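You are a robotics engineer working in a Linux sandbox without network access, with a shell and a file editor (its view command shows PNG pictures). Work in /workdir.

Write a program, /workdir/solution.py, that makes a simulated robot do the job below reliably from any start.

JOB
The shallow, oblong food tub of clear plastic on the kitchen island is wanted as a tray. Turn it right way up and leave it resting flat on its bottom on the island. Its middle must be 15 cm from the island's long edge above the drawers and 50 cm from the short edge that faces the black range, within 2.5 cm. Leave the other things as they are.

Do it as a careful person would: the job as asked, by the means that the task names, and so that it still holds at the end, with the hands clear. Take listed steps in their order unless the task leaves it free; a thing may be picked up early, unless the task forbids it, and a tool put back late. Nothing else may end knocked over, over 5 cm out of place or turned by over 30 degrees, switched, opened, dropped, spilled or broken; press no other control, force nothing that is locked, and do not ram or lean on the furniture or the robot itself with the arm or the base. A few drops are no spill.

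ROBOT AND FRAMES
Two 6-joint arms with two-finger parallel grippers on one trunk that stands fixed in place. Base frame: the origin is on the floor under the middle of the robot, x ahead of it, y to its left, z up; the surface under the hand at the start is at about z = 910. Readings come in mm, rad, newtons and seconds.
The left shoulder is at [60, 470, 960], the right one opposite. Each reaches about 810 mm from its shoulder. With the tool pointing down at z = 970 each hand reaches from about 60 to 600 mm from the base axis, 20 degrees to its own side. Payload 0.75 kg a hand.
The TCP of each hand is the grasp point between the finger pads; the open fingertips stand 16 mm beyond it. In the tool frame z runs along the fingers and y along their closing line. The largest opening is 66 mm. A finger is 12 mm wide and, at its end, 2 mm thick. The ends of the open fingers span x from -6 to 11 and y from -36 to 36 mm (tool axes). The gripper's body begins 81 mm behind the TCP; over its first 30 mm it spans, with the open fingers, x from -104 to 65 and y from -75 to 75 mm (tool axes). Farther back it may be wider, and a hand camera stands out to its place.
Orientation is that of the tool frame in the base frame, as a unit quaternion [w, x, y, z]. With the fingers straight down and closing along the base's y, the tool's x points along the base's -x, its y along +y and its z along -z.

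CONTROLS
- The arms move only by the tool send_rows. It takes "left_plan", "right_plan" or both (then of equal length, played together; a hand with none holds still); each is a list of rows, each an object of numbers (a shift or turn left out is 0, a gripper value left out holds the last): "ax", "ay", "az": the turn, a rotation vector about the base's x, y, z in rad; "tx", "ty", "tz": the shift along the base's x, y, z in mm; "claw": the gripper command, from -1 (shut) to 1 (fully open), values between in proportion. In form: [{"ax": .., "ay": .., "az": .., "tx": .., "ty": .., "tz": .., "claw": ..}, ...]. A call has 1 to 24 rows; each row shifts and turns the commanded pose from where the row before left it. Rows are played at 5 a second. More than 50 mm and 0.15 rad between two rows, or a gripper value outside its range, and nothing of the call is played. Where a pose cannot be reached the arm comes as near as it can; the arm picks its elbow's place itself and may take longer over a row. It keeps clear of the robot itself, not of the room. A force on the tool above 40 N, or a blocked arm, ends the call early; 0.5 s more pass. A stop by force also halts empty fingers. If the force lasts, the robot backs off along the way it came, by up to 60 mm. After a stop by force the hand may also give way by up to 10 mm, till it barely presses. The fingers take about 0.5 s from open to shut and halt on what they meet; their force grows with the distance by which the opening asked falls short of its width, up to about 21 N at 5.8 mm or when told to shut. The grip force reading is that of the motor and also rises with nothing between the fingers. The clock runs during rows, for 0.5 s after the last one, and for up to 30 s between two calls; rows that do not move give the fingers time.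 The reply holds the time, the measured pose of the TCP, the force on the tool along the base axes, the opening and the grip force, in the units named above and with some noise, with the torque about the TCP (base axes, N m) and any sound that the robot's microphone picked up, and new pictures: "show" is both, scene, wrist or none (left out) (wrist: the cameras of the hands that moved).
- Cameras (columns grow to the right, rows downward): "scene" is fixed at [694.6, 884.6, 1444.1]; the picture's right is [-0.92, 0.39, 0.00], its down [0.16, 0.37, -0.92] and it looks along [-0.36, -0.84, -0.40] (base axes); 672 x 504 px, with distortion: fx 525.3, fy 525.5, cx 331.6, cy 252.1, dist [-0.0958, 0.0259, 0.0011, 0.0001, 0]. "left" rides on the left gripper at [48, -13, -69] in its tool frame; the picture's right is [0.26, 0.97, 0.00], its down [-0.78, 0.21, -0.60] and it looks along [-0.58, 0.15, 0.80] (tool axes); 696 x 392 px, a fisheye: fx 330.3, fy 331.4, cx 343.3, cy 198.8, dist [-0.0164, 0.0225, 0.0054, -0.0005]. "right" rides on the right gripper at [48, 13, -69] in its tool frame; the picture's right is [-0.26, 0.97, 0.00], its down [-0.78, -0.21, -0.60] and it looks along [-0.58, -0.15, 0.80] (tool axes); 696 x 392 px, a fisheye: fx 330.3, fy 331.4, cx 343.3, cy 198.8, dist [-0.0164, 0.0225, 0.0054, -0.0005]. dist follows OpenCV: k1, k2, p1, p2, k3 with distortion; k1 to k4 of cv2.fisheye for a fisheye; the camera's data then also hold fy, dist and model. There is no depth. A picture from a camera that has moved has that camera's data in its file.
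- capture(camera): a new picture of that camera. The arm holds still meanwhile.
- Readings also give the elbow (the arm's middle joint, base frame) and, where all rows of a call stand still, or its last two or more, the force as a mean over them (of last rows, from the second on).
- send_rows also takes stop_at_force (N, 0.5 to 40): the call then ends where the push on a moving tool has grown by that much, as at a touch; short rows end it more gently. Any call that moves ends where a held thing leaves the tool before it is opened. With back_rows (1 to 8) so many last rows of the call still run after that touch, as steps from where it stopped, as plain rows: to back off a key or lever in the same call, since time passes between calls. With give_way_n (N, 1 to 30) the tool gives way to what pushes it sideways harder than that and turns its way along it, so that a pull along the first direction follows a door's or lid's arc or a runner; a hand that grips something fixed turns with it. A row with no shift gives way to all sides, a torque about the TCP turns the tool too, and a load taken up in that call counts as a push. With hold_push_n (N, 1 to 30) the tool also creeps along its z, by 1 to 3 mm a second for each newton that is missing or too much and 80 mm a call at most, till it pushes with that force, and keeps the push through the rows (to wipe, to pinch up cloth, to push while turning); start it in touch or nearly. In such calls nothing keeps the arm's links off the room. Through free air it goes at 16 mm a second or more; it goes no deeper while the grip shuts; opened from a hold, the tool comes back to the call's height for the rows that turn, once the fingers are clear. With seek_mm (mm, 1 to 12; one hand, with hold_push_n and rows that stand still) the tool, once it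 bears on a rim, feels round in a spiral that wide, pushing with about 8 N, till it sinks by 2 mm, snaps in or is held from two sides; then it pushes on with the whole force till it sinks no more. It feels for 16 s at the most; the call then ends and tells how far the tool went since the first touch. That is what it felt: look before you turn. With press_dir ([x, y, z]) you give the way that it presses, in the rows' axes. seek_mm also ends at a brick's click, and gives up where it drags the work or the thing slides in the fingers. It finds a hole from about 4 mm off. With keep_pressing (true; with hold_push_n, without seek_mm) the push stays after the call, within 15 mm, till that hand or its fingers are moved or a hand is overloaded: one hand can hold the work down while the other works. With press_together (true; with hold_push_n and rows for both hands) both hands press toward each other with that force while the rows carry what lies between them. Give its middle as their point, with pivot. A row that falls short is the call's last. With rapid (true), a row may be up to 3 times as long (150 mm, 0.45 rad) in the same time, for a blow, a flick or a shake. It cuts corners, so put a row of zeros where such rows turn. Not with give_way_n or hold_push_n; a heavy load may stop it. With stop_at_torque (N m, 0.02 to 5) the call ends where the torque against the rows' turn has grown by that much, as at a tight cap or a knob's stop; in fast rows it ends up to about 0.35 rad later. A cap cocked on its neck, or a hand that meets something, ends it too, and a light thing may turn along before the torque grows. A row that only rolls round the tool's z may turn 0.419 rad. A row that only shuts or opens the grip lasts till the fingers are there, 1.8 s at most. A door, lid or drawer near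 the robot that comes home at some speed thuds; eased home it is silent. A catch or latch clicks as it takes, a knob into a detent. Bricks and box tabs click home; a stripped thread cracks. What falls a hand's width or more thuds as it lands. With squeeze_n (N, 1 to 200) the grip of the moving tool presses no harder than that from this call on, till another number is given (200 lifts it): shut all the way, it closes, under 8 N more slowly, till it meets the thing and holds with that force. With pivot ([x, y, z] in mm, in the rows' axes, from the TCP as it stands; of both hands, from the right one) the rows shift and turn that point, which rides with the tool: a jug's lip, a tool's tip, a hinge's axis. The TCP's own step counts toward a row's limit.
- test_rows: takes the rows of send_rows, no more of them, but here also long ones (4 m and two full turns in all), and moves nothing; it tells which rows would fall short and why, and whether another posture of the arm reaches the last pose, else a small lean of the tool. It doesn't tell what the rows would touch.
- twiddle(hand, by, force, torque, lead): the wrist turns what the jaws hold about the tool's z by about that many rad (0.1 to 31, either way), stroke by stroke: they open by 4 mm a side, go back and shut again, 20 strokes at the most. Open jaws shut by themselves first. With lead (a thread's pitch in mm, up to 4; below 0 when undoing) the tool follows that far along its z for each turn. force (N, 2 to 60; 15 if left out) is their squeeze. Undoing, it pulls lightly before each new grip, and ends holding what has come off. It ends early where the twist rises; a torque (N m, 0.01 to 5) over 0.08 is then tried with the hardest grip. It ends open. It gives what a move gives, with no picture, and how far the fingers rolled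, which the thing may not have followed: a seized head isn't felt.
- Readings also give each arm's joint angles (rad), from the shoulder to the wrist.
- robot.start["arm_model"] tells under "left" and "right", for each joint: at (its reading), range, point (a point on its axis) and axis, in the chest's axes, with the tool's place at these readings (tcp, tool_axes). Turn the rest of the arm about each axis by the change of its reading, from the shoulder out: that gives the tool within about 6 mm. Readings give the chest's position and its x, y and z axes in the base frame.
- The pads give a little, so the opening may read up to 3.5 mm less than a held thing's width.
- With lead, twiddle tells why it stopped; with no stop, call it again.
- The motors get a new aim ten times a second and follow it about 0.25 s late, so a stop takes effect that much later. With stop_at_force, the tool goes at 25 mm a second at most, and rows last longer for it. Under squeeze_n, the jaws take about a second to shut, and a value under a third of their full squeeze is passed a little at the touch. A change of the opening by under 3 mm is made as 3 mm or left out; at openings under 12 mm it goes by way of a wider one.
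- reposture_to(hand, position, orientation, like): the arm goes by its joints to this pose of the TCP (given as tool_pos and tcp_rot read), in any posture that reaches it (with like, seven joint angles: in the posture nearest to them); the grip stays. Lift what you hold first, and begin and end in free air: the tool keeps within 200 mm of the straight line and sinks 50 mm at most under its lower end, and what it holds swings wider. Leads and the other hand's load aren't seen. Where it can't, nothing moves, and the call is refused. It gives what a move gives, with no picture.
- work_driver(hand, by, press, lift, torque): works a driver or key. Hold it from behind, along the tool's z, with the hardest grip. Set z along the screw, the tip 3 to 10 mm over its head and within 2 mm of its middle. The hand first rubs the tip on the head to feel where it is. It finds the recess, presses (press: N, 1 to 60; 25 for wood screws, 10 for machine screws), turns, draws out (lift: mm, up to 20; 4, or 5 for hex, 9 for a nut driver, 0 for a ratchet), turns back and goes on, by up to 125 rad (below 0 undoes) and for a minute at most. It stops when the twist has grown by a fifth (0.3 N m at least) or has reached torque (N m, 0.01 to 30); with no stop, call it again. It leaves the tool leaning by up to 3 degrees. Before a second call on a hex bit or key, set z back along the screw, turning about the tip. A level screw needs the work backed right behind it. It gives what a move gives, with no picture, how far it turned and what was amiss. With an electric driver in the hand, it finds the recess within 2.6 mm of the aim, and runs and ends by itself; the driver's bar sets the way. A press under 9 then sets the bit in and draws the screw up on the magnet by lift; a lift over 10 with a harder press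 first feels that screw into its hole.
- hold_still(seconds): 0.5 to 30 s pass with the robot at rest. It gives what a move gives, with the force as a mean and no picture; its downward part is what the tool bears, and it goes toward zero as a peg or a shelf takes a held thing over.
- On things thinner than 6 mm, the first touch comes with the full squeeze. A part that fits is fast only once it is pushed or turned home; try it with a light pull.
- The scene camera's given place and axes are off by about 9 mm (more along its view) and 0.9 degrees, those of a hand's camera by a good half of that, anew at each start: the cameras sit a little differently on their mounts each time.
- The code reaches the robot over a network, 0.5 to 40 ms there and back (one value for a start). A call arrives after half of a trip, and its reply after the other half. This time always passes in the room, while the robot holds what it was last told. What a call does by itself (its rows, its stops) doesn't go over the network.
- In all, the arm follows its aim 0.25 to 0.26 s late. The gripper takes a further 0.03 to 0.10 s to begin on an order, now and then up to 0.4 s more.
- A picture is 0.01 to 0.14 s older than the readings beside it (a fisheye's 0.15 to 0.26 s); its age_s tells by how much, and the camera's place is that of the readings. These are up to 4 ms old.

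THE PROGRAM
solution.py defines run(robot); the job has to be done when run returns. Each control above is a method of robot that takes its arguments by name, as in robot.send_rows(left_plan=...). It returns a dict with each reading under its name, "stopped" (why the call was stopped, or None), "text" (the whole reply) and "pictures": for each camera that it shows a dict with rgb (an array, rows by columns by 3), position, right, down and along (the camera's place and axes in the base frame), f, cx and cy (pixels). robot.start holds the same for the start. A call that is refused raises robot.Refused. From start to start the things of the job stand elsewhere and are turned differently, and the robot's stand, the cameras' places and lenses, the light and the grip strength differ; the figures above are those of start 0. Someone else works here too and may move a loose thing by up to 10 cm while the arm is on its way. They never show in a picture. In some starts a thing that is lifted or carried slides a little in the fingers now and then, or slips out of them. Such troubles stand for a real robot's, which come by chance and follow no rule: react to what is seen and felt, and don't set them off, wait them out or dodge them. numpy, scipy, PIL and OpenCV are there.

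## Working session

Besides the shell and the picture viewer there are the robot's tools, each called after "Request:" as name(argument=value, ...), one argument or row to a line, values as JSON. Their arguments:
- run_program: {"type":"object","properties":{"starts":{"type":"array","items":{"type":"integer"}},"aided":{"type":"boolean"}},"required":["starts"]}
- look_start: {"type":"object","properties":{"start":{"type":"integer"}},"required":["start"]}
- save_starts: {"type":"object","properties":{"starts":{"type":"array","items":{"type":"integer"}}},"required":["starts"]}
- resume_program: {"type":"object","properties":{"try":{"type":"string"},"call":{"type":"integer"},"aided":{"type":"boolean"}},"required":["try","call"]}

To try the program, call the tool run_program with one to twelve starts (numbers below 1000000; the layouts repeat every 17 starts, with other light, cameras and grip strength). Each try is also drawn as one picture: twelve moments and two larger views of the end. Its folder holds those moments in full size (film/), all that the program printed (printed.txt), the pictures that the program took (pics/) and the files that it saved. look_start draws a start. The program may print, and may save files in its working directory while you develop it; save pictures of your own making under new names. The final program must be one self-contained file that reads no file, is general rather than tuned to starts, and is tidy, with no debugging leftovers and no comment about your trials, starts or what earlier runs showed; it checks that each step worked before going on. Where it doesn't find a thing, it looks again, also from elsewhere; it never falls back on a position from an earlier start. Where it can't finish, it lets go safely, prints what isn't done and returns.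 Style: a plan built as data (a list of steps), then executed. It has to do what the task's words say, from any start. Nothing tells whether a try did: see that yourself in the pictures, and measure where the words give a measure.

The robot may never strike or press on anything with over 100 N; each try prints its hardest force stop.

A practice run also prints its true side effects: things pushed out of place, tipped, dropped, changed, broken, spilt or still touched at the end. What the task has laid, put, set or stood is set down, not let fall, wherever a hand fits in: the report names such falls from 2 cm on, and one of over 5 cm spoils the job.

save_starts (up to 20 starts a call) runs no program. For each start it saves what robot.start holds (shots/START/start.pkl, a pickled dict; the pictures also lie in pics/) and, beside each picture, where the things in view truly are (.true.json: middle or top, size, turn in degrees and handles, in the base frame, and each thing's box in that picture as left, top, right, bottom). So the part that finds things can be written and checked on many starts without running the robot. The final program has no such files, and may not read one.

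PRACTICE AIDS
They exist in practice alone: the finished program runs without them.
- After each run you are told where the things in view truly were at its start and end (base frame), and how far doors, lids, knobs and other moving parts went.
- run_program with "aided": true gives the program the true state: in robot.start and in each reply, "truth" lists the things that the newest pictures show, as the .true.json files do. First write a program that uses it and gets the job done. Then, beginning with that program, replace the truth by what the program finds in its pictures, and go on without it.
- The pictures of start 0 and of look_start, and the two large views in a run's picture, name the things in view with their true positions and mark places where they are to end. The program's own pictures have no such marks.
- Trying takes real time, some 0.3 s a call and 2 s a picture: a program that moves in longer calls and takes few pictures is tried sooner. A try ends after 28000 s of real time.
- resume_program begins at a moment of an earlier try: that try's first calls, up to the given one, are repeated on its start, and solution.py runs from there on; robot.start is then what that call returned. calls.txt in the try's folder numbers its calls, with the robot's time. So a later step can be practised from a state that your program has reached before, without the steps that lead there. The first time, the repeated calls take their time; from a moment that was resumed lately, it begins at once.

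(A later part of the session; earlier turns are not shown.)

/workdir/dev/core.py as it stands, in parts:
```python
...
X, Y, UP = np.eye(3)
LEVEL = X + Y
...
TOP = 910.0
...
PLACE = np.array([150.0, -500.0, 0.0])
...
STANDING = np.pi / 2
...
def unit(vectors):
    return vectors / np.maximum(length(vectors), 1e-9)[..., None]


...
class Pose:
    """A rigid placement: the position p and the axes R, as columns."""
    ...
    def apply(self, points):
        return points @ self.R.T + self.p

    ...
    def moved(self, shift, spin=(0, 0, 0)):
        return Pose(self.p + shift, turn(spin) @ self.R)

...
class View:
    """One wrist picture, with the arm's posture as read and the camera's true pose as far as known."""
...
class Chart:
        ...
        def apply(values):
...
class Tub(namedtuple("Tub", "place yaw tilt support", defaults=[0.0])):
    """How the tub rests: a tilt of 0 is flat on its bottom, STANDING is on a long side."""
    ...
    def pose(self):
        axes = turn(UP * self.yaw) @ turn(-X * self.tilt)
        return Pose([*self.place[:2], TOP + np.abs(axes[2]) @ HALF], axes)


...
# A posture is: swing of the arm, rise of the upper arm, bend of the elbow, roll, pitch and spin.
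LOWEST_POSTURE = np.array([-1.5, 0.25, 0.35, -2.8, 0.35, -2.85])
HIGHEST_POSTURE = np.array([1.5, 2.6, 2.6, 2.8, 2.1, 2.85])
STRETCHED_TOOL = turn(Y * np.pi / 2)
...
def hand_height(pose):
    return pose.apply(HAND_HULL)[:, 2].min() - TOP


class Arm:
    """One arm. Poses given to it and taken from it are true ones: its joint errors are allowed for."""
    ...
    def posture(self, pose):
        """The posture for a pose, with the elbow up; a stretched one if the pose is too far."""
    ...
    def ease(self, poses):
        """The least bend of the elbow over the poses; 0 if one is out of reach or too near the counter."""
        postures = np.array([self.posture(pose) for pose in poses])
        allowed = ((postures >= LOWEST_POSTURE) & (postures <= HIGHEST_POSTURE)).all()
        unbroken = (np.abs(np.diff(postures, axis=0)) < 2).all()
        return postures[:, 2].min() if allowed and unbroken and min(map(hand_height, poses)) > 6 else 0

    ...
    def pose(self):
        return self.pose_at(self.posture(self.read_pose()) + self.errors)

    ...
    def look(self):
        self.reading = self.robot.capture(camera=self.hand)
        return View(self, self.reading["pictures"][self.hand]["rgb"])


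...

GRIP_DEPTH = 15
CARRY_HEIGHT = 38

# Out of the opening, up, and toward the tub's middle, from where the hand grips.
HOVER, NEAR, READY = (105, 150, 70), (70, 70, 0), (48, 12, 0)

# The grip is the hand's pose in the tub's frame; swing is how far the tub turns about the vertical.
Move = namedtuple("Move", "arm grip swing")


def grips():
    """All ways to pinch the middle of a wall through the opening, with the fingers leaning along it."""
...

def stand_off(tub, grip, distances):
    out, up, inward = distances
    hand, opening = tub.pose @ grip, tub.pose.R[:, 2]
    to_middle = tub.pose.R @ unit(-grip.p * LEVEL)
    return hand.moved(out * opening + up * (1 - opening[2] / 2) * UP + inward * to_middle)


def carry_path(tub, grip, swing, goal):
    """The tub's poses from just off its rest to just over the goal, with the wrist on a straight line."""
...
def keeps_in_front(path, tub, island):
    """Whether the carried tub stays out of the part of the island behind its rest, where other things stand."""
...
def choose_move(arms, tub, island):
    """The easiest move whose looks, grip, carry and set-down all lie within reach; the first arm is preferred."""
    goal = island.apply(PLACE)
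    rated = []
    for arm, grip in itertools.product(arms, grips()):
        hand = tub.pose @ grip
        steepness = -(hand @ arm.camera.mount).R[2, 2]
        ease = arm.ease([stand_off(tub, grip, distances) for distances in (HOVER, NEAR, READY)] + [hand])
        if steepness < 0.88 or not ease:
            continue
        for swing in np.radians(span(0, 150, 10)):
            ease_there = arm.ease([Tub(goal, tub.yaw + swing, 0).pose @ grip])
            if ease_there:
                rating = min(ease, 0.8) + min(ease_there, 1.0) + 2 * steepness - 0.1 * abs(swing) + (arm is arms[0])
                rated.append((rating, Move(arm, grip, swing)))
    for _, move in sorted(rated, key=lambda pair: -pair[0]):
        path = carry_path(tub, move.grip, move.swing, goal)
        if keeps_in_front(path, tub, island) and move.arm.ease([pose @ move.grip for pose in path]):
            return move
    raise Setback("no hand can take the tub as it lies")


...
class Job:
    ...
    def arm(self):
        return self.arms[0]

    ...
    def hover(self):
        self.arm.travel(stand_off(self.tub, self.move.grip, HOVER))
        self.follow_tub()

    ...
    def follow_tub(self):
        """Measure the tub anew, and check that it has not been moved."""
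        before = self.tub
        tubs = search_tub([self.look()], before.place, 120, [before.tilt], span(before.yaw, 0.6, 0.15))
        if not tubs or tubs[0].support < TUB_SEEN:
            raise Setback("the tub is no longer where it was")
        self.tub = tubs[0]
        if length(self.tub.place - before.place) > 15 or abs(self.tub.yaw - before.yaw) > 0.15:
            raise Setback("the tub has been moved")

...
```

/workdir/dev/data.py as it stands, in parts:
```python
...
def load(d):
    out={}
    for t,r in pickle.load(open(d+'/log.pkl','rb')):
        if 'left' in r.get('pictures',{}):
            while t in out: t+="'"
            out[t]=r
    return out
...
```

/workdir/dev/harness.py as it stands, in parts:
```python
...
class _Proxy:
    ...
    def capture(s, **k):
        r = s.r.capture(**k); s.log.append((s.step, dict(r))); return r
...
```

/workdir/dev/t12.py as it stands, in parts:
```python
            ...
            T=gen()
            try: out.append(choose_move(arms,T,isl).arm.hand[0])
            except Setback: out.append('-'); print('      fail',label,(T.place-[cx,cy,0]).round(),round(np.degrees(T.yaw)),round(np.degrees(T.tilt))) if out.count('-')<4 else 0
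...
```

```bash
cd /workdir/dev; cat > t13.py <<'E'
from core import *
import pickle,time
np.set_printoptions(suppress=True,linewidth=200,precision=2)
class R: pass
r=R(); r.start=pickle.load(open('../shots/0/start.pkl','rb')); arms=[Arm(r,'left'),Arm(r,'right')]; a=arms[0]
cx,cy=260,470
isl=Pose((cx,cy,TOP),np.eye(3)); tub=Tub(np.array([cx+357,cy-270,0.]),np.radians(89),STANDING)
for grip in grips():
    h=tub.pose@grip; st=-(h@a.camera.mount).R[2,2]
    if st>.88:
        P=[stand_off(tub,grip,d) for d in (HOVER,NEAR,READY)]+[h]
        print(grip.p,round(st,2),a.ease(P),[round(hand_height(p)) for p in P],a.posture(P[0]),a.posture(h))
        if a.ease(P):
          for sw in range(0,160,20):
            path=carry_path(tub,grip,np.radians(sw),isl.apply(PLACE)); g=Tub(isl.apply(PLACE),tub.yaw+np.radians(sw),0).pose@grip
            Q=np.array([a.posture(p@grip) for p in path])
            print('   ',sw,round(a.ease([g]),2),round(hand_height(g)),keeps_in_front(path,tub,isl),round(a.ease([p@grip for p in path]),2),Q.min(0),Q.max(0))
E
python3 t13.py
```

```text
[84.  -3.5  5. ] 0.9 1.4611609791151146 [160, 82, 24, 12] [-0.74  1.32  1.46  0.95  0.78  1.94] [-0.45  1.01  1.54  1.47  0.37  1.46]
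    0 0 6 True 0 [-0.74  0.29  0.   -0.43  0.43  1.55] [-0.5   1.2   1.68  1.35  2.25  2.51]
    20 0 6 True 0 [-0.74  0.44  0.25 -0.5   0.43  1.55] [-0.5   1.2   1.68  1.35  1.98  2.37]
    40 0 6 True 0.78 [-0.77  0.73  0.78 -0.52  0.43  1.55] [-0.5   1.21  1.68  1.35  1.59  2.24]
    60 0 6 True 1.02 [-0.84  0.86  1.02 -0.54  0.43  1.39] [-0.5   1.22  1.68  1.35  1.48  2.12]
    80 0 6 True 1.12 [-0.93  0.92  1.12 -0.53  0.43  1.  ] [-0.5   1.23  1.68  1.35  1.43  2.02]
    100 0 6 True 1.1 [-1.02  0.91  1.1  -0.45  0.43  0.5 ] [-0.5   1.24  1.68  1.35  1.43  1.93]
    120 0 6 True 0.96 [-1.1   0.83  0.96 -0.32  0.43 -0.05] [-0.5   1.24  1.68  1.35  1.46  1.86]
    140 0 6 True 0.67 [-1.16  0.66  0.67 -0.18  0.43 -0.5 ] [-0.5   1.23  1.68  1.35  1.5   1.81]
[84.   -4.95  5.  ] 0.97 1.2274706457795368 [190, 114, 56, 44] [-0.69  1.25  1.23  0.55  1.    2.31] [-0.42  0.98  1.33  0.56  0.55  2.36]
    0 0 6 True 0 [-0.7   0.23  0.   -0.67  0.6   2.11] [-0.47  1.17  1.48  0.57  2.38  2.59]
    20 0 6 True 0 [-0.68  0.25  0.   -0.79  0.6   1.79] [-0.47  1.17  1.48  0.57  2.14  2.51]
    40 0 6 True 0.81 [-0.7   0.68  0.81 -0.77  0.6   1.8 ] [-0.47  1.17  1.48  0.57  1.7   2.44]
    60 0 6 True 1.15 [-0.75  0.88  1.15 -0.82  0.6   1.62] [-0.47  1.17  1.48  0.57  1.56  2.38]
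    80 0 6 True 1.29 [-0.86  0.99  1.29 -0.86  0.6   1.34] [-0.47  1.19  1.48  0.57  1.48  2.34]
    100 0 6 True 1.34 [-0.99  1.01  1.34 -0.84  0.55  0.83] [-0.47  1.21  1.48  0.57  1.45  2.33]
    120 0 6 True 1.28 [-1.11  0.95  1.28 -0.67  0.46 -0.09] [-0.47  1.22  1.48  0.57  1.44  2.33]
    140 0 6 True 1.04 [-1.19  0.81  1.04 -0.38  0.48 -0.78] [-0.47  1.21  1.48  0.57  1.46  2.33]
[-84.    -4.95   5.  ] 0.97 0.7797565919590891 [190, 114, 56, 44] [-0.74  1.19  1.14  0.57  1.05  2.27] [-0.71  0.66  0.78  0.62  0.9   2.19]
    0 0 6 True 0 [-0.87  0.2   0.   -0.73  0.93  1.98] [-0.77  0.84  0.97  0.65  2.23  2.41]
    20 0 6 True 0 [-0.8   0.21  0.   -0.79  0.93  1.74] [-0.77  0.84  0.97  0.65  2.11  2.36]
    40 0 6 True 0 [-0.77  0.22  0.   -0.81  0.93  1.52] [-0.74  0.84  0.97  0.65  2.05  2.28]
    60 0 6 True 0 [-0.77  0.23  0.   -0.81  0.93  1.3 ] [-0.7   0.84  0.97  0.65  2.02  2.21]
    80 0 6 True 0 [-0.77  0.25  0.   -0.77  0.93  1.04] [-0.68  0.84  0.97  0.65  1.82  2.17]
    100 0 6 True 0.68 [-0.77  0.68  0.68 -0.76  0.9   0.98] [-0.7   0.84  0.97  0.65  1.68  2.14]
    120 0 6 True 0.82 [-0.77  0.84  0.82 -0.71  0.57  0.57] [-0.75  0.89  1.15  0.65  1.61  2.12]
    140 0 6 True 0.89 [-0.86  0.84  0.89 -0.55  0.45 -0.31] [-0.77  0.99  1.33  0.65  1.59  2.12]
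[-84.   -3.5   5. ] 0.9 1.0331244152335253 [160, 82, 24, 12] [-0.79  1.26  1.38  0.96  0.83  1.92] [-0.75  0.72  1.03  1.13  0.7   1.71]
    0 0 6 True 0 [-0.91  0.25  0.   -0.47  0.76  1.67] [-0.82  0.89  1.19  1.13  2.13  2.37]
    20 0 6 True 0 [-0.85  0.25  0.   -0.53  0.76  1.67] [-0.82  0.89  1.19  1.13  2.04  2.28]
    40 0 6 True 0 [-0.82  0.26  0.   -0.55  0.76  1.51] [-0.8   0.89  1.19  1.13  1.99  2.17]
    60 0 6 True 0 [-0.82  0.28  0.   -0.54  0.76  1.24] [-0.76  0.89  1.19  1.13  1.97  2.06]
    80 0 6 True 0 [-0.82  0.29  0.   -0.51  0.76  0.95] [-0.74  0.89  1.19  1.13  1.9   1.97]
    100 0 6 True 0 [-0.82  0.49  0.34 -0.45  0.76  0.69] [-0.75  0.89  1.19  1.13  1.68  1.89]
    120 0 6 True 0.81 [-0.82  0.74  0.81 -0.37  0.76  0.34] [-0.78  0.9   1.19  1.13  1.62  1.83]
    140 0 6 True 0.92 [-0.85  0.87  0.92 -0.26  0.76 -0.16] [-0.82  0.93  1.19  1.13  1.61  1.78]
```

```bash
cd /workdir/dev; sed -i 's/^GRIP_DEPTH = 15/GRIP_DEPTH = 14/; s/min(map(hand_height, poses)) > 6 else/min(map(hand_height, poses)) > 5 else/' core.py; time python3 t12.py
```

```text
(430, 30) [ 321.  160. 1240.] [-0.64  0.98  0.54 -0.55  2.01 -0.56]
(440, 230) [ 296.  321. 1240.] [-0.34  1.4   1.08 -0.36  2.01 -0.19]
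(370, 360) [ 210.  417. 1240.] [-0.12  1.76  1.41 -0.22  2.08  0.06]
(350, 120) [ 242.  251. 1240.] [-0.57  1.46  1.19 -0.52  1.9  -0.4 ]
(480, 420) [ 311.  440. 1240.] [-0.06  1.44  1.09 -0.08  2.08  0.18]
(260, 470) left [84.   -4.95  6.  ] [ 0.71 -0.01 -0.71] [ 0.71 -0.01  0.71] 50.0 [-0.42  0.99  1.34  0.56  0.55  2.35] [-0.72  0.75  1.07 -0.81  1.35  1.79] 0.06
   vantages [['lr', 'l'], ['lr', 'lr'], ['lr', 'lr'], ['lr', 'lr'], ['l', 'l'], ['lr', 'lr'], ['lr', 'lr'], ['lr', 'lr'], ['lr', 'l'], ['lr', 'lr']]
      fail moved [ 301. -213.    0.] 63 90
      fail moved [ 314. -357.    0.] 61 90
      fail moved [ 304. -256.    0.] 62 90
   moved -ll-ll-lll-llllll-l--llll
   lean lllllllllllllllllllllllll
      fail flat on way [ 222. -371.    0.] 136 0
      fail flat on way [ 229. -434.    0.] 146 0
      fail flat on way [ 224. -355.    0.] 151 0
   flat on way rllll-llll-lllll-lllll-l-
   stand on way llllrllllllllllllllllrlll
      fail flat goal [ 168. -520.    0.] 41 0
   flat goal l-rlllrlrlllllrllrlrrlrlr
(310, 420) left [84.   -4.95  6.  ] [ 0.71 -0.01 -0.71] [ 0.71 -0.01  0.71] 90.0 [-0.47  0.75  0.95  0.5   0.71  2.42] [-0.9   0.74  1.04 -0.72  0.75  1.09] 0.05
   vantages [['lr', 'l'], ['lr', 'lr'], ['lr', 'lr'], ['lr', 'lr'], ['l', 'l'], ['r', 'lr'], ['lr', 'lr'], ['lr', 'lr'], ['lr', 'l'], ['lr', 'lr']]
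      fail moved [ 370. -338.    0.] 105 90
      fail moved [ 296. -203.    0.] 69 90
      fail moved [ 333. -307.    0.] 110 90
   moved lllll--l-lllllll-lllllll-
      fail lean [ 330. -244.    0.] 88 45
      fail lean [ 345. -281.    0.] 102 45
      fail lean [ 343. -259.    0.] 92 60
   lean -l-l---l-----l--l------l-
      fail flat on way [ 224. -435.    0.] 195 0
      fail flat on way [ 203. -467.    0.] 185 0
      fail flat on way [ 351. -285.    0.] 96 0
   flat on way -lrl--r----r---r-rr--r---
      fail stand on way [ 249. -358.    0.] 121 90
      fail stand on way [ 258. -339.    0.] 144 90
      fail stand on way [ 244. -346.    0.] 123 90
   stand on way llll--llllllllll-llllllll
      fail flat goal [ 175. -438.    0.] 41 0
      fail flat goal [ 164. -451.    0.] 48 0
   flat goal rrrrrrrrrl-rlrlrrrl-rrrrr
(260, 420) left [84.   -4.95  6.  ] [ 0.71 -0.01 -0.71] [ 0.71 -0.01  0.71] 59.99999999999999 [-0.52  0.91  1.22  0.61  0.63  2.26] [-0.82  0.71  0.99 -0.83  1.18  1.58] 0.06
   vantages [['lr', 'lr'], ['lr', 'lr'], ['lr', 'lr'], ['lr', 'lr'], ['lr', 'l'], ['r', 'lr'], ['lr', 'lr'], ['lr', 'lr'], ['lr', 'lr'], ['lr', 'lr']]
      fail moved [ 348. -252.    0.] 66 90
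      fail moved [ 338. -297.    0.] 62 90
   moved llll-lllll-lrllllllllllll
   lean lllllllllllllllllllllllll
      fail flat on way [ 268. -382.    0.] 173 0
      fail flat on way [ 259. -378.    0.] 131 0
      fail flat on way [ 282. -378.    0.] 105 0
   flat on way -llll-l--llllrrl-rlrllrll
      fail stand on way [ 293. -367.    0.] 137 90
      fail stand on way [ 269. -332.    0.] 127 90
      fail stand on way [ 207. -351.    0.] 142 90
   stand on way llllllllr-l-l-rrlll-rllll
      fail flat goal [ 216. -529.    0.] 124 0
      fail flat goal [ 209. -474.    0.] 128 0
      fail flat goal [ 215. -570.    0.] 122 0
   flat goal rlrrrrrllrrr-rrll-rr-lrrl
(310, 520) left [84.   -4.95  6.  ] [ 0.71 -0.01 -0.71] [ 0.71 -0.01  0.71] 50.0 [-0.28  0.89  1.18  0.37  0.54  2.64] [-0.58  0.72  1.   -0.78  1.46  1.87] 0.05
   vantages [['lr', 'l'], ['lr', 'lr'], ['lr', 'l'], ['lr', 'lr'], ['l', 'l'], ['lr', 'lr'], ['lr', 'lr'], ['lr', 'lr'], ['lr', 'l'], ['lr', 'lr']]
      fail moved [ 289. -227.    0.] 75 90
      fail moved [ 270. -275.    0.] 62 90
      fail moved [ 314. -223.    0.] 65 90
   moved ll-ll-lllll-ll-lllll-ll-l
      fail lean [ 318. -279.    0.] 72 45
      fail lean [ 318. -243.    0.] 79 45
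      fail lean [ 354. -291.    0.] 78 30
   lean llllllllllllllll-l-l-lll-
      fail flat on way [ 248. -404.    0.] 135 0
      fail flat on way [ 234. -458.    0.] 145 0
      fail flat on way [ 283. -339.    0.] 140 0
   flat on way --lll--ll-l-lll-l--lll---
      fail stand on way [ 268. -353.    0.] 129 90
      fail stand on way [ 292. -293.    0.] 69 90
   stand on way ll-lllllllllllllllllll-ll
      fail flat goal [ 185. -437.    0.] 141 0
      fail flat goal [ 184. -470.    0.] 44 0
      fail flat goal [ 119. -451.    0.] 49 0
   flat goal rrlrlll-lrllllrr-l-rllr-l
(260, 520) left [84.   -4.95  6.  ] [ 0.71 -0.01 -0.71] [ 0.71 -0.01  0.71] 40.0 [-0.31  1.04  1.43  0.48  0.47  2.5 ] [-0.62  0.77  1.09 -0.75  1.53  1.99] 0.05
   vantages [['lr', 'l'], ['lr', 'lr'], ['lr', 'l'], ['lr', 'lr'], ['l', 'l'], ['lr', 'lr'], ['lr', 'lr'], ['lr', 'lr'], ['lr', 'l'], ['lr', 'lr']]
      fail moved [ 331. -254.    0.] 71 90
      fail moved [ 332. -309.    0.] 65 90
      fail moved [ 325. -278.    0.] 71 90
   moved lllll-llllll-llllllll-lll
      fail lean [ 345. -245.    0.] 73 75
      fail lean [ 356. -267.    0.] 74 15
      fail lean [ 332. -241.    0.] 77 45
   lean ll--ll-lllll-lllllll-llll
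      fail flat on way [ 205. -392.    0.] 137 0
      fail flat on way [ 314. -292.    0.] 147 0
      fail flat on way [ 298. -380.    0.] 135 0
   flat on way -lll-llllllll-lll-lll--ll
      fail stand on way [ 263. -370.    0.] 135 90
      fail stand on way [ 245. -359.    0.] 135 90
      fail stand on way [ 269. -387.    0.] 128 90
   stand on way --l-lllllllllll-lllllllll
      fail flat goal [ 189. -550.    0.] 43 0
      fail flat goal [ 185. -477.    0.] 137 0
      fail flat goal [ 155. -538.    0.] 45 0
   flat goal l-llllrlr-lll-llrlllllrll
(310, 470) left [84.   -4.95  6.  ] [ 0.71 -0.01 -0.71] [ 0.71 -0.01  0.71] 70.0 [-0.38  0.83  1.08  0.45  0.61  2.51] [-0.73  0.78  1.11 -0.84  1.09  1.56] 0.06
   vantages [['lr', 'l'], ['lr', 'lr'], ['lr', 'lr'], ['lr', 'lr'], ['l', 'l'], ['r', 'lr'], ['lr', 'lr'], ['lr', 'lr'], ['lr', 'l'], ['lr', 'lr']]
      fail moved [ 262. -253.    0.] 65 90
      fail moved [ 363. -326.    0.] 65 90
      fail moved [ 341. -260.    0.] 62 90
   moved -l-ll--l-llll-lll-llll-ll
      fail lean [ 344. -293.    0.] 99 15
      fail lean [ 324. -251.    0.] 80 45
      fail lean [ 331. -291.    0.] 103 15
   lean llllll-l-ll-lllllll-lllll
      fail flat on way [ 254. -362.    0.] 145 0
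      fail flat on way [ 333. -304.    0.] 113 0
      fail flat on way [ 199. -425.    0.] 149 0
   flat on way ll--lll-l--llrl--rll-l-ll
      fail stand on way [ 228. -353.    0.] 125 90
      fail stand on way [ 328. -350.    0.] 130 90
      fail stand on way [ 317. -360.    0.] 123 90
   stand on way lll--ll-l-l--lllrl-llllll
      fail flat goal [ 168. -446.    0.] 40 0
      fail flat goal [ 155. -487.    0.] 132 0
      fail flat goal [ 109. -445.    0.] 45 0
   flat goal lrlll--l-l--lll-rrrrrlrr-
real	0m41.604s
user	0m41.730s
sys	0m0.052s
```

```bash
cd /workdir/dev; python3 - <<'E'
s=open('core.py').read()
s=s.replace("""LOWEST_POSTURE = np.array([-1.5, 0.25, 0.35, -2.8, 0.35, -2.85])
HIGHEST_POSTURE = np.array([1.5, 2.6, 2.6, 2.8, 2.1, 2.85])""","""LOWEST_POSTURE = np.array([-1.5, 0.25, 0.35, -2.8, 0.3, -2.93])
HIGHEST_POSTURE = np.array([1.5, 2.6, 2.6, 2.8, 2.1, 2.93])""")
s=s.replace("""# Out of the opening, up, and toward the tub's middle, from where the hand grips.
HOVER, NEAR, READY = (105, 150, 70), (70, 70, 0), (48, 12, 0)

# The grip is the hand's pose in the tub's frame; swing is how far the tub turns about the vertical.
Move = namedtuple("Move", "arm grip swing")
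""","""# Out of the opening, up, and toward the shoulder, from where the hand grips.
HOVER, NEAR, READY = (70, 150, 45), (70, 70, 0), (48, 12, 0)

# The grip is the hand's pose in the tub's frame, and the swing is how far the tub turns about the
# vertical. In a watched move the camera has the tub in view as the hand comes near.
Move = namedtuple("Move", "arm grip swing watched")
""")
s=s.replace("""def stand_off(tub, grip, distances):
    out, up, inward = distances
    hand, opening = tub.pose @ grip, tub.pose.R[:, 2]
    to_middle = tub.pose.R @ unit(-grip.p * LEVEL)
    return hand.moved(out * opening + up * (1 - opening[2] / 2) * UP + inward * to_middle)
""","""def stand_off(arm, tub, grip, distances):
    out, up, back = distances
    hand, opening = tub.pose @ grip, tub.pose.R[:, 2]
    return hand.moved(out * opening + up * (1 - 0.7 * opening[2]) * UP + back * unit((arm.shoulder - hand.p) * LEVEL))
""")
s=s.replace("stand_off(tub, grip, distances) for","stand_off(arm, tub, grip, distances) for").replace("stand_off(self.tub,","stand_off(self.arm, self.tub,")
s=s.replace("""        if steepness < 0.88 or not ease:
            continue
""","""        if not ease:
            continue
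""")
s=s.replace("Move(arm, grip, swing)))","Move(arm, grip, swing, steepness > 0.88)))")
s=s.replace('''        """Measure the tub anew, and check that it has not been moved."""
''','''        """Measure the tub anew, and check that it has not been moved."""
        if not self.move.watched:
            return
''')
open('core.py','w').write(s)
s=open('t12.py').read()
s=s.replace("out.append(choose_move(arms,T,isl).arm.hand[0])","m=choose_move(arms,T,isl); out.append(m.arm.hand[0].upper() if m.watched else m.arm.hand[0])")
open('t12.py','w').write(s)
E
time python3 t12.py | grep -v vantages
```

```text
(430, 30) [ 321.  160. 1240.] [-0.64  0.98  0.54 -0.55  2.01 -0.56]
(440, 230) [ 296.  321. 1240.] [-0.34  1.4   1.08 -0.36  2.01 -0.19]
(370, 360) [ 210.  417. 1240.] [-0.12  1.76  1.41 -0.22  2.08  0.06]
(350, 120) [ 242.  251. 1240.] [-0.57  1.46  1.19 -0.52  1.9  -0.4 ]
(480, 420) [ 311.  440. 1240.] [-0.06  1.44  1.09 -0.08  2.08  0.18]
(260, 470) left [84.   -4.95  6.  ] [ 0.71 -0.01 -0.71] [ 0.71 -0.01  0.71] 50.0 [-0.42  0.99  1.34  0.56  0.55  2.35] [-0.72  0.75  1.07 -0.81  1.35  1.79] 0.08
   moved lLLLLLLLLLLLLLLLLLLlLLLLL
   lean LLLLLLLLLLLLLLLLLLLLLLLLL
   flat on way LLLLLLLLLLLLLLLLLLLLLLLLL
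   stand on way LLLLLLLLLLLLLLLLLLLLLLLLL
   flat goal LLLLLLLLLLLLLLLLLLLLLLLLL
(310, 420) left [84.   -4.95  6.  ] [ 0.71 -0.01 -0.71] [ 0.71 -0.01  0.71] 90.0 [-0.47  0.75  0.95  0.5   0.71  2.42] [-0.9   0.74  1.04 -0.72  0.75  1.09] 0.07
   moved LLLLLLLLLLLLLLLLLLLLLLLLl
   lean lLlLLlLLLlLLlLllLllllllLL
   flat on way LLLLLLLLLLLLLLLLLLLLLLLLL
   stand on way LLLLLlLLLLLLLLLLLLLLLLLLL
   flat goal RLLLRRRRLLLLLLLLRLLLLRRLL
(260, 420) left [84.   -4.95  6.  ] [ 0.71 -0.01 -0.71] [ 0.71 -0.01  0.71] 59.99999999999999 [-0.52  0.91  1.22  0.61  0.63  2.26] [-0.82  0.71  0.99 -0.83  1.18  1.58] 0.07
   moved LLLLLLLLLLLLLLLLLLLLLLLLL
   lean LLlLLlLLLLLLLLLLLLLLLLLLL
   flat on way LLLLLLLLLLLLLLLLLLLLLLLLL
   stand on way LLLLLLLLLlLLLRLLLLLRLLLLL
   flat goal LLLLLLLLLLLLRLLLLRLLRLLRL
(310, 520) left [84.   -4.95  6.  ] [ 0.71 -0.01 -0.71] [ 0.71 -0.01  0.71] 50.0 [-0.28  0.89  1.18  0.37  0.54  2.64] [-0.58  0.72  1.   -0.78  1.46  1.87] 0.08
   moved LLLLLlLLLLLlLLLLLLLLlLLLL
   lean LlLLLLLLLLLLLlLLlLlLlLLlL
   flat on way LLLLLLLLLLLLLLLLLLLLLLLLL
   stand on way LLLLLLLLLLLLLLLLLLLLLLLLL
   flat goal LRLLLLLLLLLLLLLLLLLLLLLLL
(260, 520) left [84.   -4.95  6.  ] [ 0.71 -0.01 -0.71] [ 0.71 -0.01  0.71] 40.0 [-0.31  1.04  1.43  0.48  0.47  2.5 ] [-0.62  0.77  1.09 -0.75  1.53  1.99] 0.08
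   moved LLLLLLLLLLLLLLLLLLLLLLLLL
   lean LLLLLLLLLLLLLLLLLLLLLLLLL
   flat on way LLLLLLLLLLLLLLLLLLLLLLLLL
   stand on way LLLLLLLLLLLLLLLLLLLLLLLLL
   flat goal LLLLLLLLLLLLLLLLLLLLLLLLL
(310, 470) left [84.   -4.95  6.  ] [ 0.71 -0.01 -0.71] [ 0.71 -0.01  0.71] 70.0 [-0.38  0.83  1.08  0.45  0.61  2.51] [-0.73  0.78  1.11 -0.84  1.09  1.56] 0.08
   moved LLLLLlLLLLLLLLLLLLLLLLLLL
   lean LLLLLLLLlLLLLLLLLLLLLLLLL
   flat on way LLLLLLLLLLLLLLLLLLLLLLLLL
   stand on way LLLLLLLLLLLLLLLLLLLLLLLLL
   flat goal LLLLLLLLLLRLLLLLLLLLLLLLL
real	1m1.462s
user	1m1.570s
sys	0m0.074s
```

```bash
cd /workdir/dev; cat core.py harness.py > ../solution.py; python3 -c "import ast;ast.parse(open('../solution.py').read())"
```

```text
(no output)
```

Request:
run_program(
  starts=[0,13,707],
  aided=true,
)

```text
start 0: the program ran to its end; ended at 3 s after 2 calls; force stops 0; side effects: none; picture: runs/008_start0/film.png
truly, at the start (base frame, mm): clear food tub middle [617.0, 200.0, 965.0], turned 89.0 degrees; island far edge top [395.0, -140.0, 910.0], turned 90.0 degrees; sugar bowl middle [656.0, -300.0, 944.0], turned 165.0 degrees
truly, at the end (base frame, mm): clear food tub middle [617.0, 200.0, 965.0], turned 89.0 degrees; island far edge top [395.0, -140.0, 910.0], turned 90.0 degrees; canning jar middle [700.0, 200.0, 990.0], turned 90.0 degrees; sugar bowl middle [656.0, -300.0, 944.0], turned 165.0 degrees
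Traceback (most recent call last):
Traceback (most recent call last):

start 13: the program ran to its end; ended at 3 s after 2 calls; force stops 0; side effects: none; picture: runs/008_start13/film.png
truly, at the start (base frame, mm): clear food tub middle [667.0, 150.0, 965.0], turned 89.0 degrees; island far edge top [445.0, -190.0, 910.0], turned 90.0 degrees
truly, at the end (base frame, mm): clear food tub middle [667.0, 150.0, 965.0], turned 89.0 degrees; island far edge top [445.0, -190.0, 910.0], turned 90.0 degrees; canning jar middle [750.0, 150.0, 990.0], turned 90.0 degrees
Traceback (most recent call last):
Traceback (most recent call last):

start 707: the program ran to its end; ended at 3 s after 2 calls; force stops 0; side effects: none; picture: runs/008_start707/film.png
truly, at the start (base frame, mm): clear food tub middle [617.0, 150.0, 965.0], turned 89.0 degrees; island far edge top [395.0, -190.0, 910.0], turned 90.0 degrees
truly, at the end (base frame, mm): clear food tub middle [617.0, 150.0, 965.0], turned 89.0 degrees; island far edge top [395.0, -190.0, 910.0], turned 90.0 degrees; canning jar middle [700.0, 150.0, 990.0], turned 90.0 degrees
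Traceback (most recent call last):
Traceback (most recent call last):
```

```bash
cd /workdir; cat runs/008_start0/out.txt; cat runs/008_start0/calls.txt; python3 - <<'E'
import pickle
l=pickle.load(open('/workdir/runs/008_start0/log.pkl','rb'))
r=l[-1][1]; print(r.keys()); print(r['text']); print({k:v for k,v in r['pictures']['left'].items() if k!='rgb'})
E
```

```text
Traceback (most recent call last):
  File "solution.py", line 907, in action
    try: step.action(job, *a)
         ~~~~~~~~~~~^^^^^^^^^
  File "solution.py", line 702, in find_island
    if self.look_at(np.array([*spot, TOP])):
       ~~~~~~~~~~~~^^^^^^^^^^^^^^^^^^^^^^^^
  File "solution.py", line 691, in look_at
    return self.look()
           ~~~~~~~~~^^
  File "solution.py", line 679, in look
    view = self.arm.look()
  File "solution.py", line 573, in look
    return View(self, self.reading["pictures"][self.hand]["rgb"])
  File "solution.py", line 171, in __init__
    self.posture = arm.posture(arm.read_pose())
                               ~~~~~~~~~~~~~^^
  File "solution.py", line 503, in read_pose
    w, x, y, z = self.reading[self.hand + "_tcp_rot"]
                 ~~~~~~~~~~~~^^^^^^^^^^^^^^^^^^^^^^^^
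KeyError: 'left_tcp_rot'

During handling of the above exception, another exception occurred:

Traceback (most recent call last):
  File "solution.py", line 919, in run
    _run(proxy)
    ~~~~^^^^^^^
  File "solution.py", line 861, in run
    trouble = execute(PLAN, job, robot)
  File "solution.py", line 850, in execute
    step.action(job, *step.arguments)
    ~~~~~~~~~~~^^^^^^^^^^^^^^^^^^^^^^
  File "solution.py", line 909, in action
    arm = job.arm; r = arm.reading; sh, sp = arm.command.to(arm.read_pose())
                                                            ~~~~~~~~~~~~~^^
  File "solution.py", line 503, in read_pose
    w, x, y, z = self.reading[self.hand + "_tcp_rot"]
                 ~~~~~~~~~~~~^^^^^^^^^^^^^^^^^^^^^^^^
KeyError: 'left_tcp_rot'
1 2.9 s send_rows
2 2.9 s capture
dict_keys(['stopped', 'text', 'taken', 'truth', 'pictures'])
taken
{'position': array([ 322. ,  166.7, 1241.4]), 'right': array([-0.0081,  0.9334, -0.3587]), 'down': array([0.9532, 0.1155, 0.2793]), 'along': array([ 0.3022, -0.3397, -0.8907]), 'f': 330.3, 'cx': 343.3, 'cy': 198.8, 'fy': 331.4, 'dist': array([-0.0164,  0.0225,  0.0054, -0.0005]), 'model': 'fisheye', 'age_s': 0.18}
```

```bash
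cd /workdir/dev; python3 - <<'E'
s=open('core.py').read()
s=s.replace("""        self.reading = self.robot.capture(camera=self.hand)
        return View(self, self.reading["pictures"][self.hand]["rgb"])
""","""        return View(self, self.robot.capture(camera=self.hand)["pictures"][self.hand]["rgb"])
""")
open('core.py','w').write(s)
E
wc core.py; cat core.py harness.py > ../solution.py
```

```text
  868  4575 38014 core.py
```

Request:
run_program(
  starts=[0,13,707],
  aided=true,
)

```text
start 0: the program ran to its end; ended at 58 s after 30 calls; force stops 0; side effects: none; picture: runs/009_start0/film.png
truly, at the start (base frame, mm): clear food tub middle [617.0, 200.0, 965.0], turned 89.0 degrees; island far edge top [395.0, -140.0, 910.0], turned 90.0 degrees; sugar bowl middle [656.0, -300.0, 944.0], turned 165.0 degrees
truly, at the end (base frame, mm): clear food tub middle [408.0, -35.0, 930.0], turned 139.0 degrees; island far edge top [395.0, -140.0, 910.0], turned 90.0 degrees; sugar bowl middle [656.0, -300.0, 944.0], turned 165.0 degrees
truly, parts that move: island right cabinet drawer slides from 0 (shut) to 490 (open) mm: 0 at the start, 0 to 0 on the way, 0 at the end; shampoo pump bottle pump slides from 0 (shut) to 13 (open) mm: -0 at the start, -0 to -0 on the way, -0 at the end
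Done: the tub rests flat on its bottom, 5 mm from its place.

start 13: the program ran to its end; ended at 94 s after 49 calls; force stops 0; side effects: none; picture: runs/009_start13/film.png
truly, at the start (base frame, mm): clear food tub middle [667.0, 150.0, 965.0], turned 89.0 degrees; island far edge top [445.0, -190.0, 910.0], turned 90.0 degrees
truly, at the end (base frame, mm): clear food tub middle [459.0, -82.0, 930.0], turned 167.0 degrees; island far edge top [445.0, -190.0, 910.0], turned 90.0 degrees
truly, parts that move: island right cabinet drawer slides from 0 (shut) to 490 (open) mm: 0 at the start, 0 to 0 on the way, 0 at the end; shampoo pump bottle pump slides from 0 (shut) to 13 (open) mm: -0 at the start, -0 to -0 on the way, -0 at the end
Setback at check its place: the tub lies 14 mm off its place
Done: the tub rests flat on its bottom, 2 mm from its place.

start 707: the program ran to its end; ended at 59 s after 30 calls; force stops 0; side effects: none; picture: runs/009_start707/film.png
truly, at the start (base frame, mm): clear food tub middle [617.0, 150.0, 965.0], turned 89.0 degrees; island far edge top [395.0, -190.0, 910.0], turned 90.0 degrees
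truly, at the end (base frame, mm): clear food tub middle [410.0, -82.0, 930.0], turned 149.0 degrees; island far edge top [395.0, -190.0, 910.0], turned 90.0 degrees
truly, parts that move: island right cabinet drawer slides from 0 (shut) to 490 (open) mm: 0 at the start, 0 to 0 on the way, 0 at the end; shampoo pump bottle pump slides from 0 (shut) to 13 (open) mm: -0 at the start, -0 to -0 on the way, -0 at the end
Done: the tub rests flat on its bottom, 1 mm from its place.
```

```bash
cd /workdir; cut -c1-210 runs/009_start13/out.txt; echo; cut -c1-210 runs/009_start0/out.txt
```

```text
   view 0.0s links [] rms 0.00 [0. 0. 0. 0. 0. 0.] pale -0.55
   view 0.3s links [78] rms 0.22 [ 0.  -0.2  0.3  1.5  0.4 -1.1] pale -0.53
   island [310.  418.1 910. ] yaw -0.1 s 0.53
find the island's edge t 5.1 left [ 336.  298. 1143.] lag [ 3. -2. -7.] [13.5, -5.9, 8.8] gap 65.9 0.1 ([667.0, 150.0, 965.0], 89.0, 90)
   view 0.3s links [87, 77] rms 0.19 [-0.  -0.   0.3  1.6  0.5 -1.6] pale -0.58
   search n=1 r=220 1.0s: (665,156) yaw 90 tilt 90 s 0.70 | (666,194) yaw 88 tilt 90 s 0.39 | (700,152) yaw 89 tilt 0 s 0.37 
   view 0.3s links [64, 83, 95] rms 0.20 [-0.   0.   0.3  1.6  0.5 -1.7] pale -0.57
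   search n=2 r=60 1.2s: (665,156) yaw 90 tilt 90 s 0.65 | (693,155) yaw 90 tilt 15 s 0.38 | (666,196) yaw 88 tilt 90 s 0.37 open 0.05
find the tub           t 11.0 left [ 448.  179. 1108.] lag [  4.  -4. -16.] [18.4, -14.9, 9.6] gap 65.9 0.1 ([667.0, 150.0, 965.0], 89.0, 90)
   move left [84. -5.  6.] z [ 0.71 -0.   -0.71] swing 80 [-0.46  0.77  0.98  0.51  0.7   2.4 ] corner [308.5 421.  910. ]
choose a grip          t 11.0 left [ 448.  179. 1108.] lag [  4.  -4. -16.] [18.4, -14.9, 9.6] gap 65.9 0.1 ([667.0, 150.0, 965.0], 89.0, 90)
   view 0.4s links [34, 93, 52] rms 0.31 [-0.   0.   0.3  1.7  0.8 -1.3] pale -0.58
   search n=1 r=120 0.1s: (664,155) yaw 89 tilt 90 s 0.88 | (665,119) yaw 90 tilt 90 s 0.35 | (666,214) yaw 88 tilt 90 s 0.31 
hover over the tub     t 19.3 left [ 549.  253. 1101.] lag [  3.  -5. -19.] [16.2, -10.8, 7.2] gap 65.9 0.2 ([667.0, 150.0, 965.0], 89.0, 90)
   view 0.4s links [9, 48, 76] rms 0.42 [ 0.   0.   0.3  1.7  0.9 -1.3] pale -0.57
   search n=1 r=120 0.1s: (665,156) yaw 89 tilt 90 s 0.88 | (664,122) yaw 90 tilt 90 s 0.32 | (666,212) yaw 89 tilt 90 s 0.29 
come near the tub      t 21.6 left [ 587.  239. 1039.] lag [-2. -1. -1.] [2.8, -2.4, 6.9] gap 65.9 0.0 ([667.0, 150.0, 965.0], 89.0, 90)
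   view 0.4s links [30, 38] rms 0.47 [ 0.   0.   0.4  1.7  0.9 -1.3] pale -0.57
   search n=1 r=120 0.1s: (665,157) yaw 89 tilt 90 s 0.74 | (665,107) yaw 98 tilt 90 s 0.30 | (672,50) yaw 103 tilt 90 s 0.29 
line up with its wall  t 23.7 left [610. 240. 981.] lag [-2. -1. -0.] [3.8, -1.4, 6.6] gap 65.9 0.0 ([667.0, 150.0, 965.0], 89.0, 90)
straddle the wall      t 26.4 left [655. 241. 962.] lag [-5. -0. -9.] [-20.7, 10.3, -3.3] gap 65.9 0.0 ([667.0, 150.0, 965.0], 89.0, 90)
pinch the wall         t 27.9 left [656. 241. 961.] lag [-4. -0. -9.] [-8.6, 3.6, 1.0] gap 1.9 33.2 ([668.0, 149.0, 965.0], 89.0, 90)
lift the tub           t 30.1 left [607. 243. 973.] lag [  1.   1. -26.] [20.4, -10.7, 0.6] gap 1.9 32.9 ([618.0, 152.0, 974.0], 88.0, 89)
turn it right way up a t 37.3 left [373. -60. 969.] lag [-2.  4. -9.] [-14.6, 19.0, -2.1] gap 1.9 33.3 ([452.0, -87.0, 951.0], 168.0, 18)
set it down            t 40.0 left [374. -65. 945.] lag [-2. -1.  9.] [4.6, -5.8, 11.0] gap 1.9 33.1 ([453.0, -91.0, 930.0], 168.0, 0)
let go                 t 47.4 left [ 359.  -34. 1070.] lag [  2.  -2. -29.] [1.9, -3.5, -6.0] gap 65.9 0.1 ([453.0, -91.0, 930.0], 168.0, 0)
   view 0.6s links [77, 24] rms 0.52 [ 0.  -0.1  0.3  1.8  1.  -1.3] pale -0.56
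   search n=1 r=220 0.7s: (451,-88) yaw 168 tilt 0 s 0.87 | (282,71) yaw 92 tilt 45 s 0.42 | (284,17) yaw 90 tilt 45 s 0.32 
   view 0.6s links [50, 21, 73] rms 0.55 [ 0.  -0.1  0.3  1.8  1.  -1.2] pale -0.50
   search n=2 r=60 1.2s: (452,-87) yaw 168 tilt 0 s 0.84 | (449,-84) yaw 168 tilt 15 s 0.44 | (454,-52) yaw 168 tilt 90 s 0.24 open 0.05
look at the tub        t 54.2 left [ 303.   11. 1102.] lag [  4.  -4. -18.] [16.8, -19.7, 10.2] gap 65.9 0.0 ([453.0, -91.0, 930.0], 168.0, 0)
check its place        t 54.2 left [ 303.   11. 1102.] lag [  4.  -4. -18.] [16.8, -19.7, 10.2] gap 65.9 0.0 ([453.0, -91.0, 930.0], 168.0, 0)
Setback at check its place: the tub lies 14 mm off its place
put down what is held  t 54.2 left [ 303.   11. 1102.] lag [  4.  -4. -18.] [16.8, -19.7, 10.2] gap 65.9 0.0 ([453.0, -91.0, 930.0], 168.0, 0)
let go                 t 54.2 left [ 303.   11. 1102.] lag [  4.  -4. -18.] [16.8, -19.7, 10.2] gap 65.9 0.0 ([453.0, -91.0, 930.0], 168.0, 0)
find the island's edge t 54.2 left [ 303.   11. 1102.] lag [  4.  -4. -18.] [16.8, -19.7, 10.2] gap 65.9 0.0 ([453.0, -91.0, 930.0], 168.0, 0)
find the tub           t 54.2 left [ 303.   11. 1102.] lag [  4.  -4. -18.] [16.8, -19.7, 10.2] gap 65.9 0.0 ([453.0, -91.0, 930.0], 168.0, 0)
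   move left [84. -5.  6.] z [-0.15 -0.69 -0.71] swing 0 [-0.86  0.7   0.97 -0.78  0.92 -1.86] corner [310.5 424.1 910. ]
choose a grip          t 54.2 left [ 303.   11. 1102.] lag [  4.  -4. -18.] [16.8, -19.7, 10.2] gap 65.9 0.0 ([453.0, -91.0, 930.0], 168.0, 0)
   view 0.5s links [22, 17, 33] rms 0.56 [ 0.  -0.1  0.4  1.9  0.9 -1.4] pale -0.50
   search n=1 r=120 0.1s: (452,-86) yaw 168 tilt 0 s 0.86 | (444,-128) yaw 172 tilt 0 s 0.27 | (506,-94) yaw 172 tilt 0 s 0.20 
hover over the tub     t 60.1 left [ 347.  -26. 1049.] lag [-2. -0. -1.] [2.3, -3.8, 5.5] gap 65.9 0.2 ([453.0, -91.0, 930.0], 168.0, 0)
   view 0.4s links [17, 10, 40] rms 0.62 [ 0.  -0.2  0.4  2.   0.8 -1.6] pale -0.52
   search n=1 r=120 0.1s: (453,-86) yaw 168 tilt 0 s 0.89 | (506,-96) yaw 170 tilt 0 s 0.41 | (389,-73) yaw 168 tilt 0 s 0.28 
come near the tub      t 62.0 left [ 370.  -62. 1019.] lag [-1.  2. -8.] [-17.2, 20.6, -7.3] gap 65.9 0.0 ([453.0, -91.0, 930.0], 168.0, 0)
   view 0.5s links [24] rms 0.62 [ 0.  -0.1  0.6  2.1  0.4 -2. ] pale -0.45
   search n=1 r=120 0.1s: (456,-84) yaw 169 tilt 0 s 0.83 | (506,-93) yaw 170 tilt 0 s 0.44 | (389,-73) yaw 172 tilt 0 s 0.20 
line up with its wall  t 63.9 left [372. -63. 985.] lag [-1.  0. -3.] [4.6, -4.2, 6.1] gap 65.9 0.1 ([453.0, -91.0, 930.0], 168.0, 0)
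straddle the wall      t 66.7 left [373. -63. 934.] lag [-1.  1. -2.] [3.0, -3.5, 5.6] gap 65.9 0.0 ([453.0, -91.0, 930.0], 168.0, 0)
pinch the wall         t 68.2 left [374. -63. 932.] lag [-1.  1. -4.] [1.0, -1.6, 4.7] gap 1.9 33.1 ([451.0, -89.0, 930.0], 168.0, 0)
lift the tub           t 69.7 left [372. -60. 942.] lag [ -3.   2. -28.] [-6.9, 6.7, -7.9] gap 1.9 33.3 ([449.0, -87.0, 937.0], 168.0, 2)
turn it right way up a t 70.8 left [380. -53. 944.] lag [ -3.   2. -26.] [-7.9, 5.6, -6.9] gap 1.9 33.3 ([458.0, -80.0, 939.0], 168.0, 3)
set it down            t 73.6 left [383. -56. 932.] lag [-1. -1.  4.] [9.9, -9.5, 12.4] gap 1.9 33.1 ([460.0, -84.0, 931.0], 168.0, 1)
let go                 t 81.3 left [ 365.  -27. 1069.] lag [  2.  -3. -27.] [-4.0, 3.5, -9.4] gap 65.9 0.0 ([459.0, -82.0, 930.0], 167.0, 0)
   view 0.6s links [89, 30, 15] rms 0.68 [ 0.  -0.1  0.6  2.   0.5 -2. ] pale -0.56
   search n=1 r=220 0.9s: (461,-78) yaw 169 tilt 0 s 0.88 | (286,69) yaw 94 tilt 45 s 0.42 | (289,28) yaw 92 tilt 45 s 0.33 
   view 0.7s links [53, 27, 91] rms 0.67 [-0.  -0.1  0.6  2.   0.6 -2. ] pale -0.52
   search n=2 r=60 1.2s: (462,-76) yaw 168 tilt 0 s 0.83 | (460,-74) yaw 168 tilt 15 s 0.42 | (459,-76) yaw 168 tilt 30 s 0.22 open 0.05
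look at the tub        t 88.7 left [ 310.   19. 1102.] lag [  3.  -4. -19.] [15.6, -19.4, 11.1] gap 65.9 0.0 ([459.0, -82.0, 930.0], 167.0, 0)
check its place        t 88.7 left [ 310.   19. 1102.] lag [  3.  -4. -19.] [15.6, -19.4, 11.1] gap 65.9 0.0 ([459.0, -82.0, 930.0], 167.0, 0)
Done: the tub rests flat on its bottom, 2 mm from its place.
take the hand away     t 94.1 left [ 305.  469. 1156.] lag [ 4. -1. -2.] [12.1, -1.8, 8.9] gap 65.9 0.1 ([459.0, -82.0, 930.0], 167.0, 0)

   view 0.0s links [] rms 0.00 [0. 0. 0. 0. 0. 0.] pale -0.60
   view 0.4s links [125] rms 0.22 [-0.   0.1  0.  -0.7 -0.2 -0.6] pale -0.58
   island [265.7 466.1 910. ] yaw -0.9 s 0.46
find the island's edge t 4.9 left [ 332.  301. 1165.] lag [ 4. -2. -4.] [12.9, -5.5, 9.2] gap 66.0 0.1 ([617.0, 200.0, 965.0], 89.0, 90)
   view 0.3s links [94, 108] rms 0.24 [-0.   0.1 -0.  -0.8 -0.2 -0.6] pale -0.61
   search n=1 r=220 0.9s: (615,196) yaw 89 tilt 90 s 0.67 | (652,183) yaw 89 tilt 0 s 0.45 | (652,128) yaw 91 tilt 0 s 0.33 
   view 0.4s links [57, 86, 87] rms 0.28 [ 0.   0.  -0.  -0.7 -0.2 -0.6] pale -0.60
   search n=2 r=60 1.1s: (615,196) yaw 89 tilt 90 s 0.67 | (651,189) yaw 89 tilt 0 s 0.40 | (643,195) yaw 89 tilt 15 s 0.30 open 0.07
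find the tub           t 10.6 left [ 430.  218. 1124.] lag [  4.  -3. -12.] [10.7, -6.6, 3.9] gap 66.0 0.1 ([617.0, 200.0, 965.0], 89.0, 90)
   move left [84. -5.  6.] z [ 0.71 -0.01 -0.71] swing 50 [-0.43  0.99  1.34  0.57  0.55  2.34] corner [263.7 466.6 910. ]
choose a grip          t 10.6 left [ 430.  218. 1124.] lag [  4.  -3. -12.] [10.7, -6.6, 3.9] gap 66.0 0.1 ([617.0, 200.0, 965.0], 89.0, 90)
   view 0.5s links [36, 98, 54] rms 0.34 [-0.   0.1  0.2 -1.  -0.1 -0.7] pale -0.60
   search n=1 r=120 0.1s: (614,195) yaw 89 tilt 90 s 0.78 | (616,247) yaw 88 tilt 90 s 0.32 | (613,160) yaw 88 tilt 90 s 0.30 
hover over the tub     t 18.8 left [ 499.  292. 1106.] lag [  3.  -4. -13.] [12.1, -9.1, 5.4] gap 66.0 0.0 ([617.0, 200.0, 965.0], 89.0, 90)
   view 0.4s links [8, 56, 64] rms 0.38 [-0.   0.1  0.3 -1.2 -0.2 -0.8] pale -0.59
   search n=1 r=120 0.1s: (613,194) yaw 89 tilt 90 s 0.71 | (615,238) yaw 76 tilt 90 s 0.16 | (618,153) yaw 96 tilt 90 s 0.14 
come near the tub      t 21.1 left [ 538.  278. 1038.] lag [-1. -2. -1.] [-0.4, -1.0, 3.5] gap 66.0 0.0 ([617.0, 200.0, 965.0], 89.0, 90)
   view 0.6s links [30, 32] rms 0.41 [-0.   0.   0.4 -1.3 -0.2 -0.8] pale -0.60
   search n=1 r=120 0.1s: (614,193) yaw 89 tilt 90 s 0.70 | (621,72) yaw 103 tilt 90 s 0.30 | (636,161) yaw 77 tilt 90 s 0.21 
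line up with its wall  t 23.1 left [558. 278. 980.] lag [-3. -1. -1.] [-1.3, -0.1, 3.8] gap 66.0 0.0 ([617.0, 200.0, 965.0], 89.0, 90)
straddle the wall      t 26.0 left [606. 276. 963.] lag [-4. -1. -7.] [-15.0, 6.1, -1.7] gap 66.0 0.1 ([617.0, 200.0, 965.0], 89.0, 90)
pinch the wall         t 27.5 left [606. 277. 963.] lag [-4. -0. -7.] [-11.4, 6.1, 0.6] gap 2.0 21.2 ([618.0, 199.0, 965.0], 89.0, 90)
lift the tub           t 29.6 left [559. 279. 981.] lag [  3.   0. -20.] [16.2, -6.7, -2.3] gap 2.0 20.3 ([570.0, 201.0, 980.0], 89.0, 89)
turn it right way up a t 36.0 left [342.  21. 971.] lag [-1.  3. -7.] [-13.7, 13.5, -1.3] gap 2.0 20.6 ([406.0, -33.0, 959.0], 138.0, 1)
set it down            t 38.8 left [344.  19. 939.] lag [1. 1. 3.] [-1.5, 3.0, 8.5] gap 2.0 21.4 ([408.0, -35.0, 930.0], 139.0, 0)
let go                 t 45.9 left [ 327.   45. 1077.] lag [  2.  -3. -22.] [12.0, -10.6, 2.0] gap 66.0 0.0 ([408.0, -35.0, 930.0], 139.0, 0)
   view 0.6s links [146, 56] rms 0.44 [-0.   0.   0.4 -1.2 -0.2 -0.8] pale -0.59
   search n=1 r=220 0.8s: (404,-41) yaw 139 tilt 0 s 0.84 | (211,-66) yaw 90 tilt 0 s 0.34 | (211,8) yaw 91 tilt 0 s 0.33 
   view 0.8s links [139, 74, 123] rms 0.46 [-0.  -0.1  0.2 -1.1 -0.1 -0.7] pale -0.56
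   search n=2 r=60 1.2s: (405,-39) yaw 139 tilt 0 s 0.79 | (405,-35) yaw 139 tilt 15 s 0.38 | (405,-80) yaw 47 tilt 0 s 0.23 open 0.02
look at the tub        t 53.1 left [ 282.   54. 1130.] lag [  7.  -4. -14.] [13.7, -17.1, 11.2] gap 66.0 0.1 ([408.0, -35.0, 930.0], 139.0, 0)
check its place        t 53.1 left [ 282.   54. 1130.] lag [  7.  -4. -14.] [13.7, -17.1, 11.2] gap 66.0 0.1 ([408.0, -35.0, 930.0], 139.0, 0)
Done: the tub rests flat on its bottom, 5 mm from its place.
take the hand away     t 58.4 left [ 306.  469. 1156.] lag [ 6. -2. -2.] [10.5, -1.8, 6.2] gap 66.0 0.2 ([408.0, -35.0, 930.0], 139.0, 0)
```

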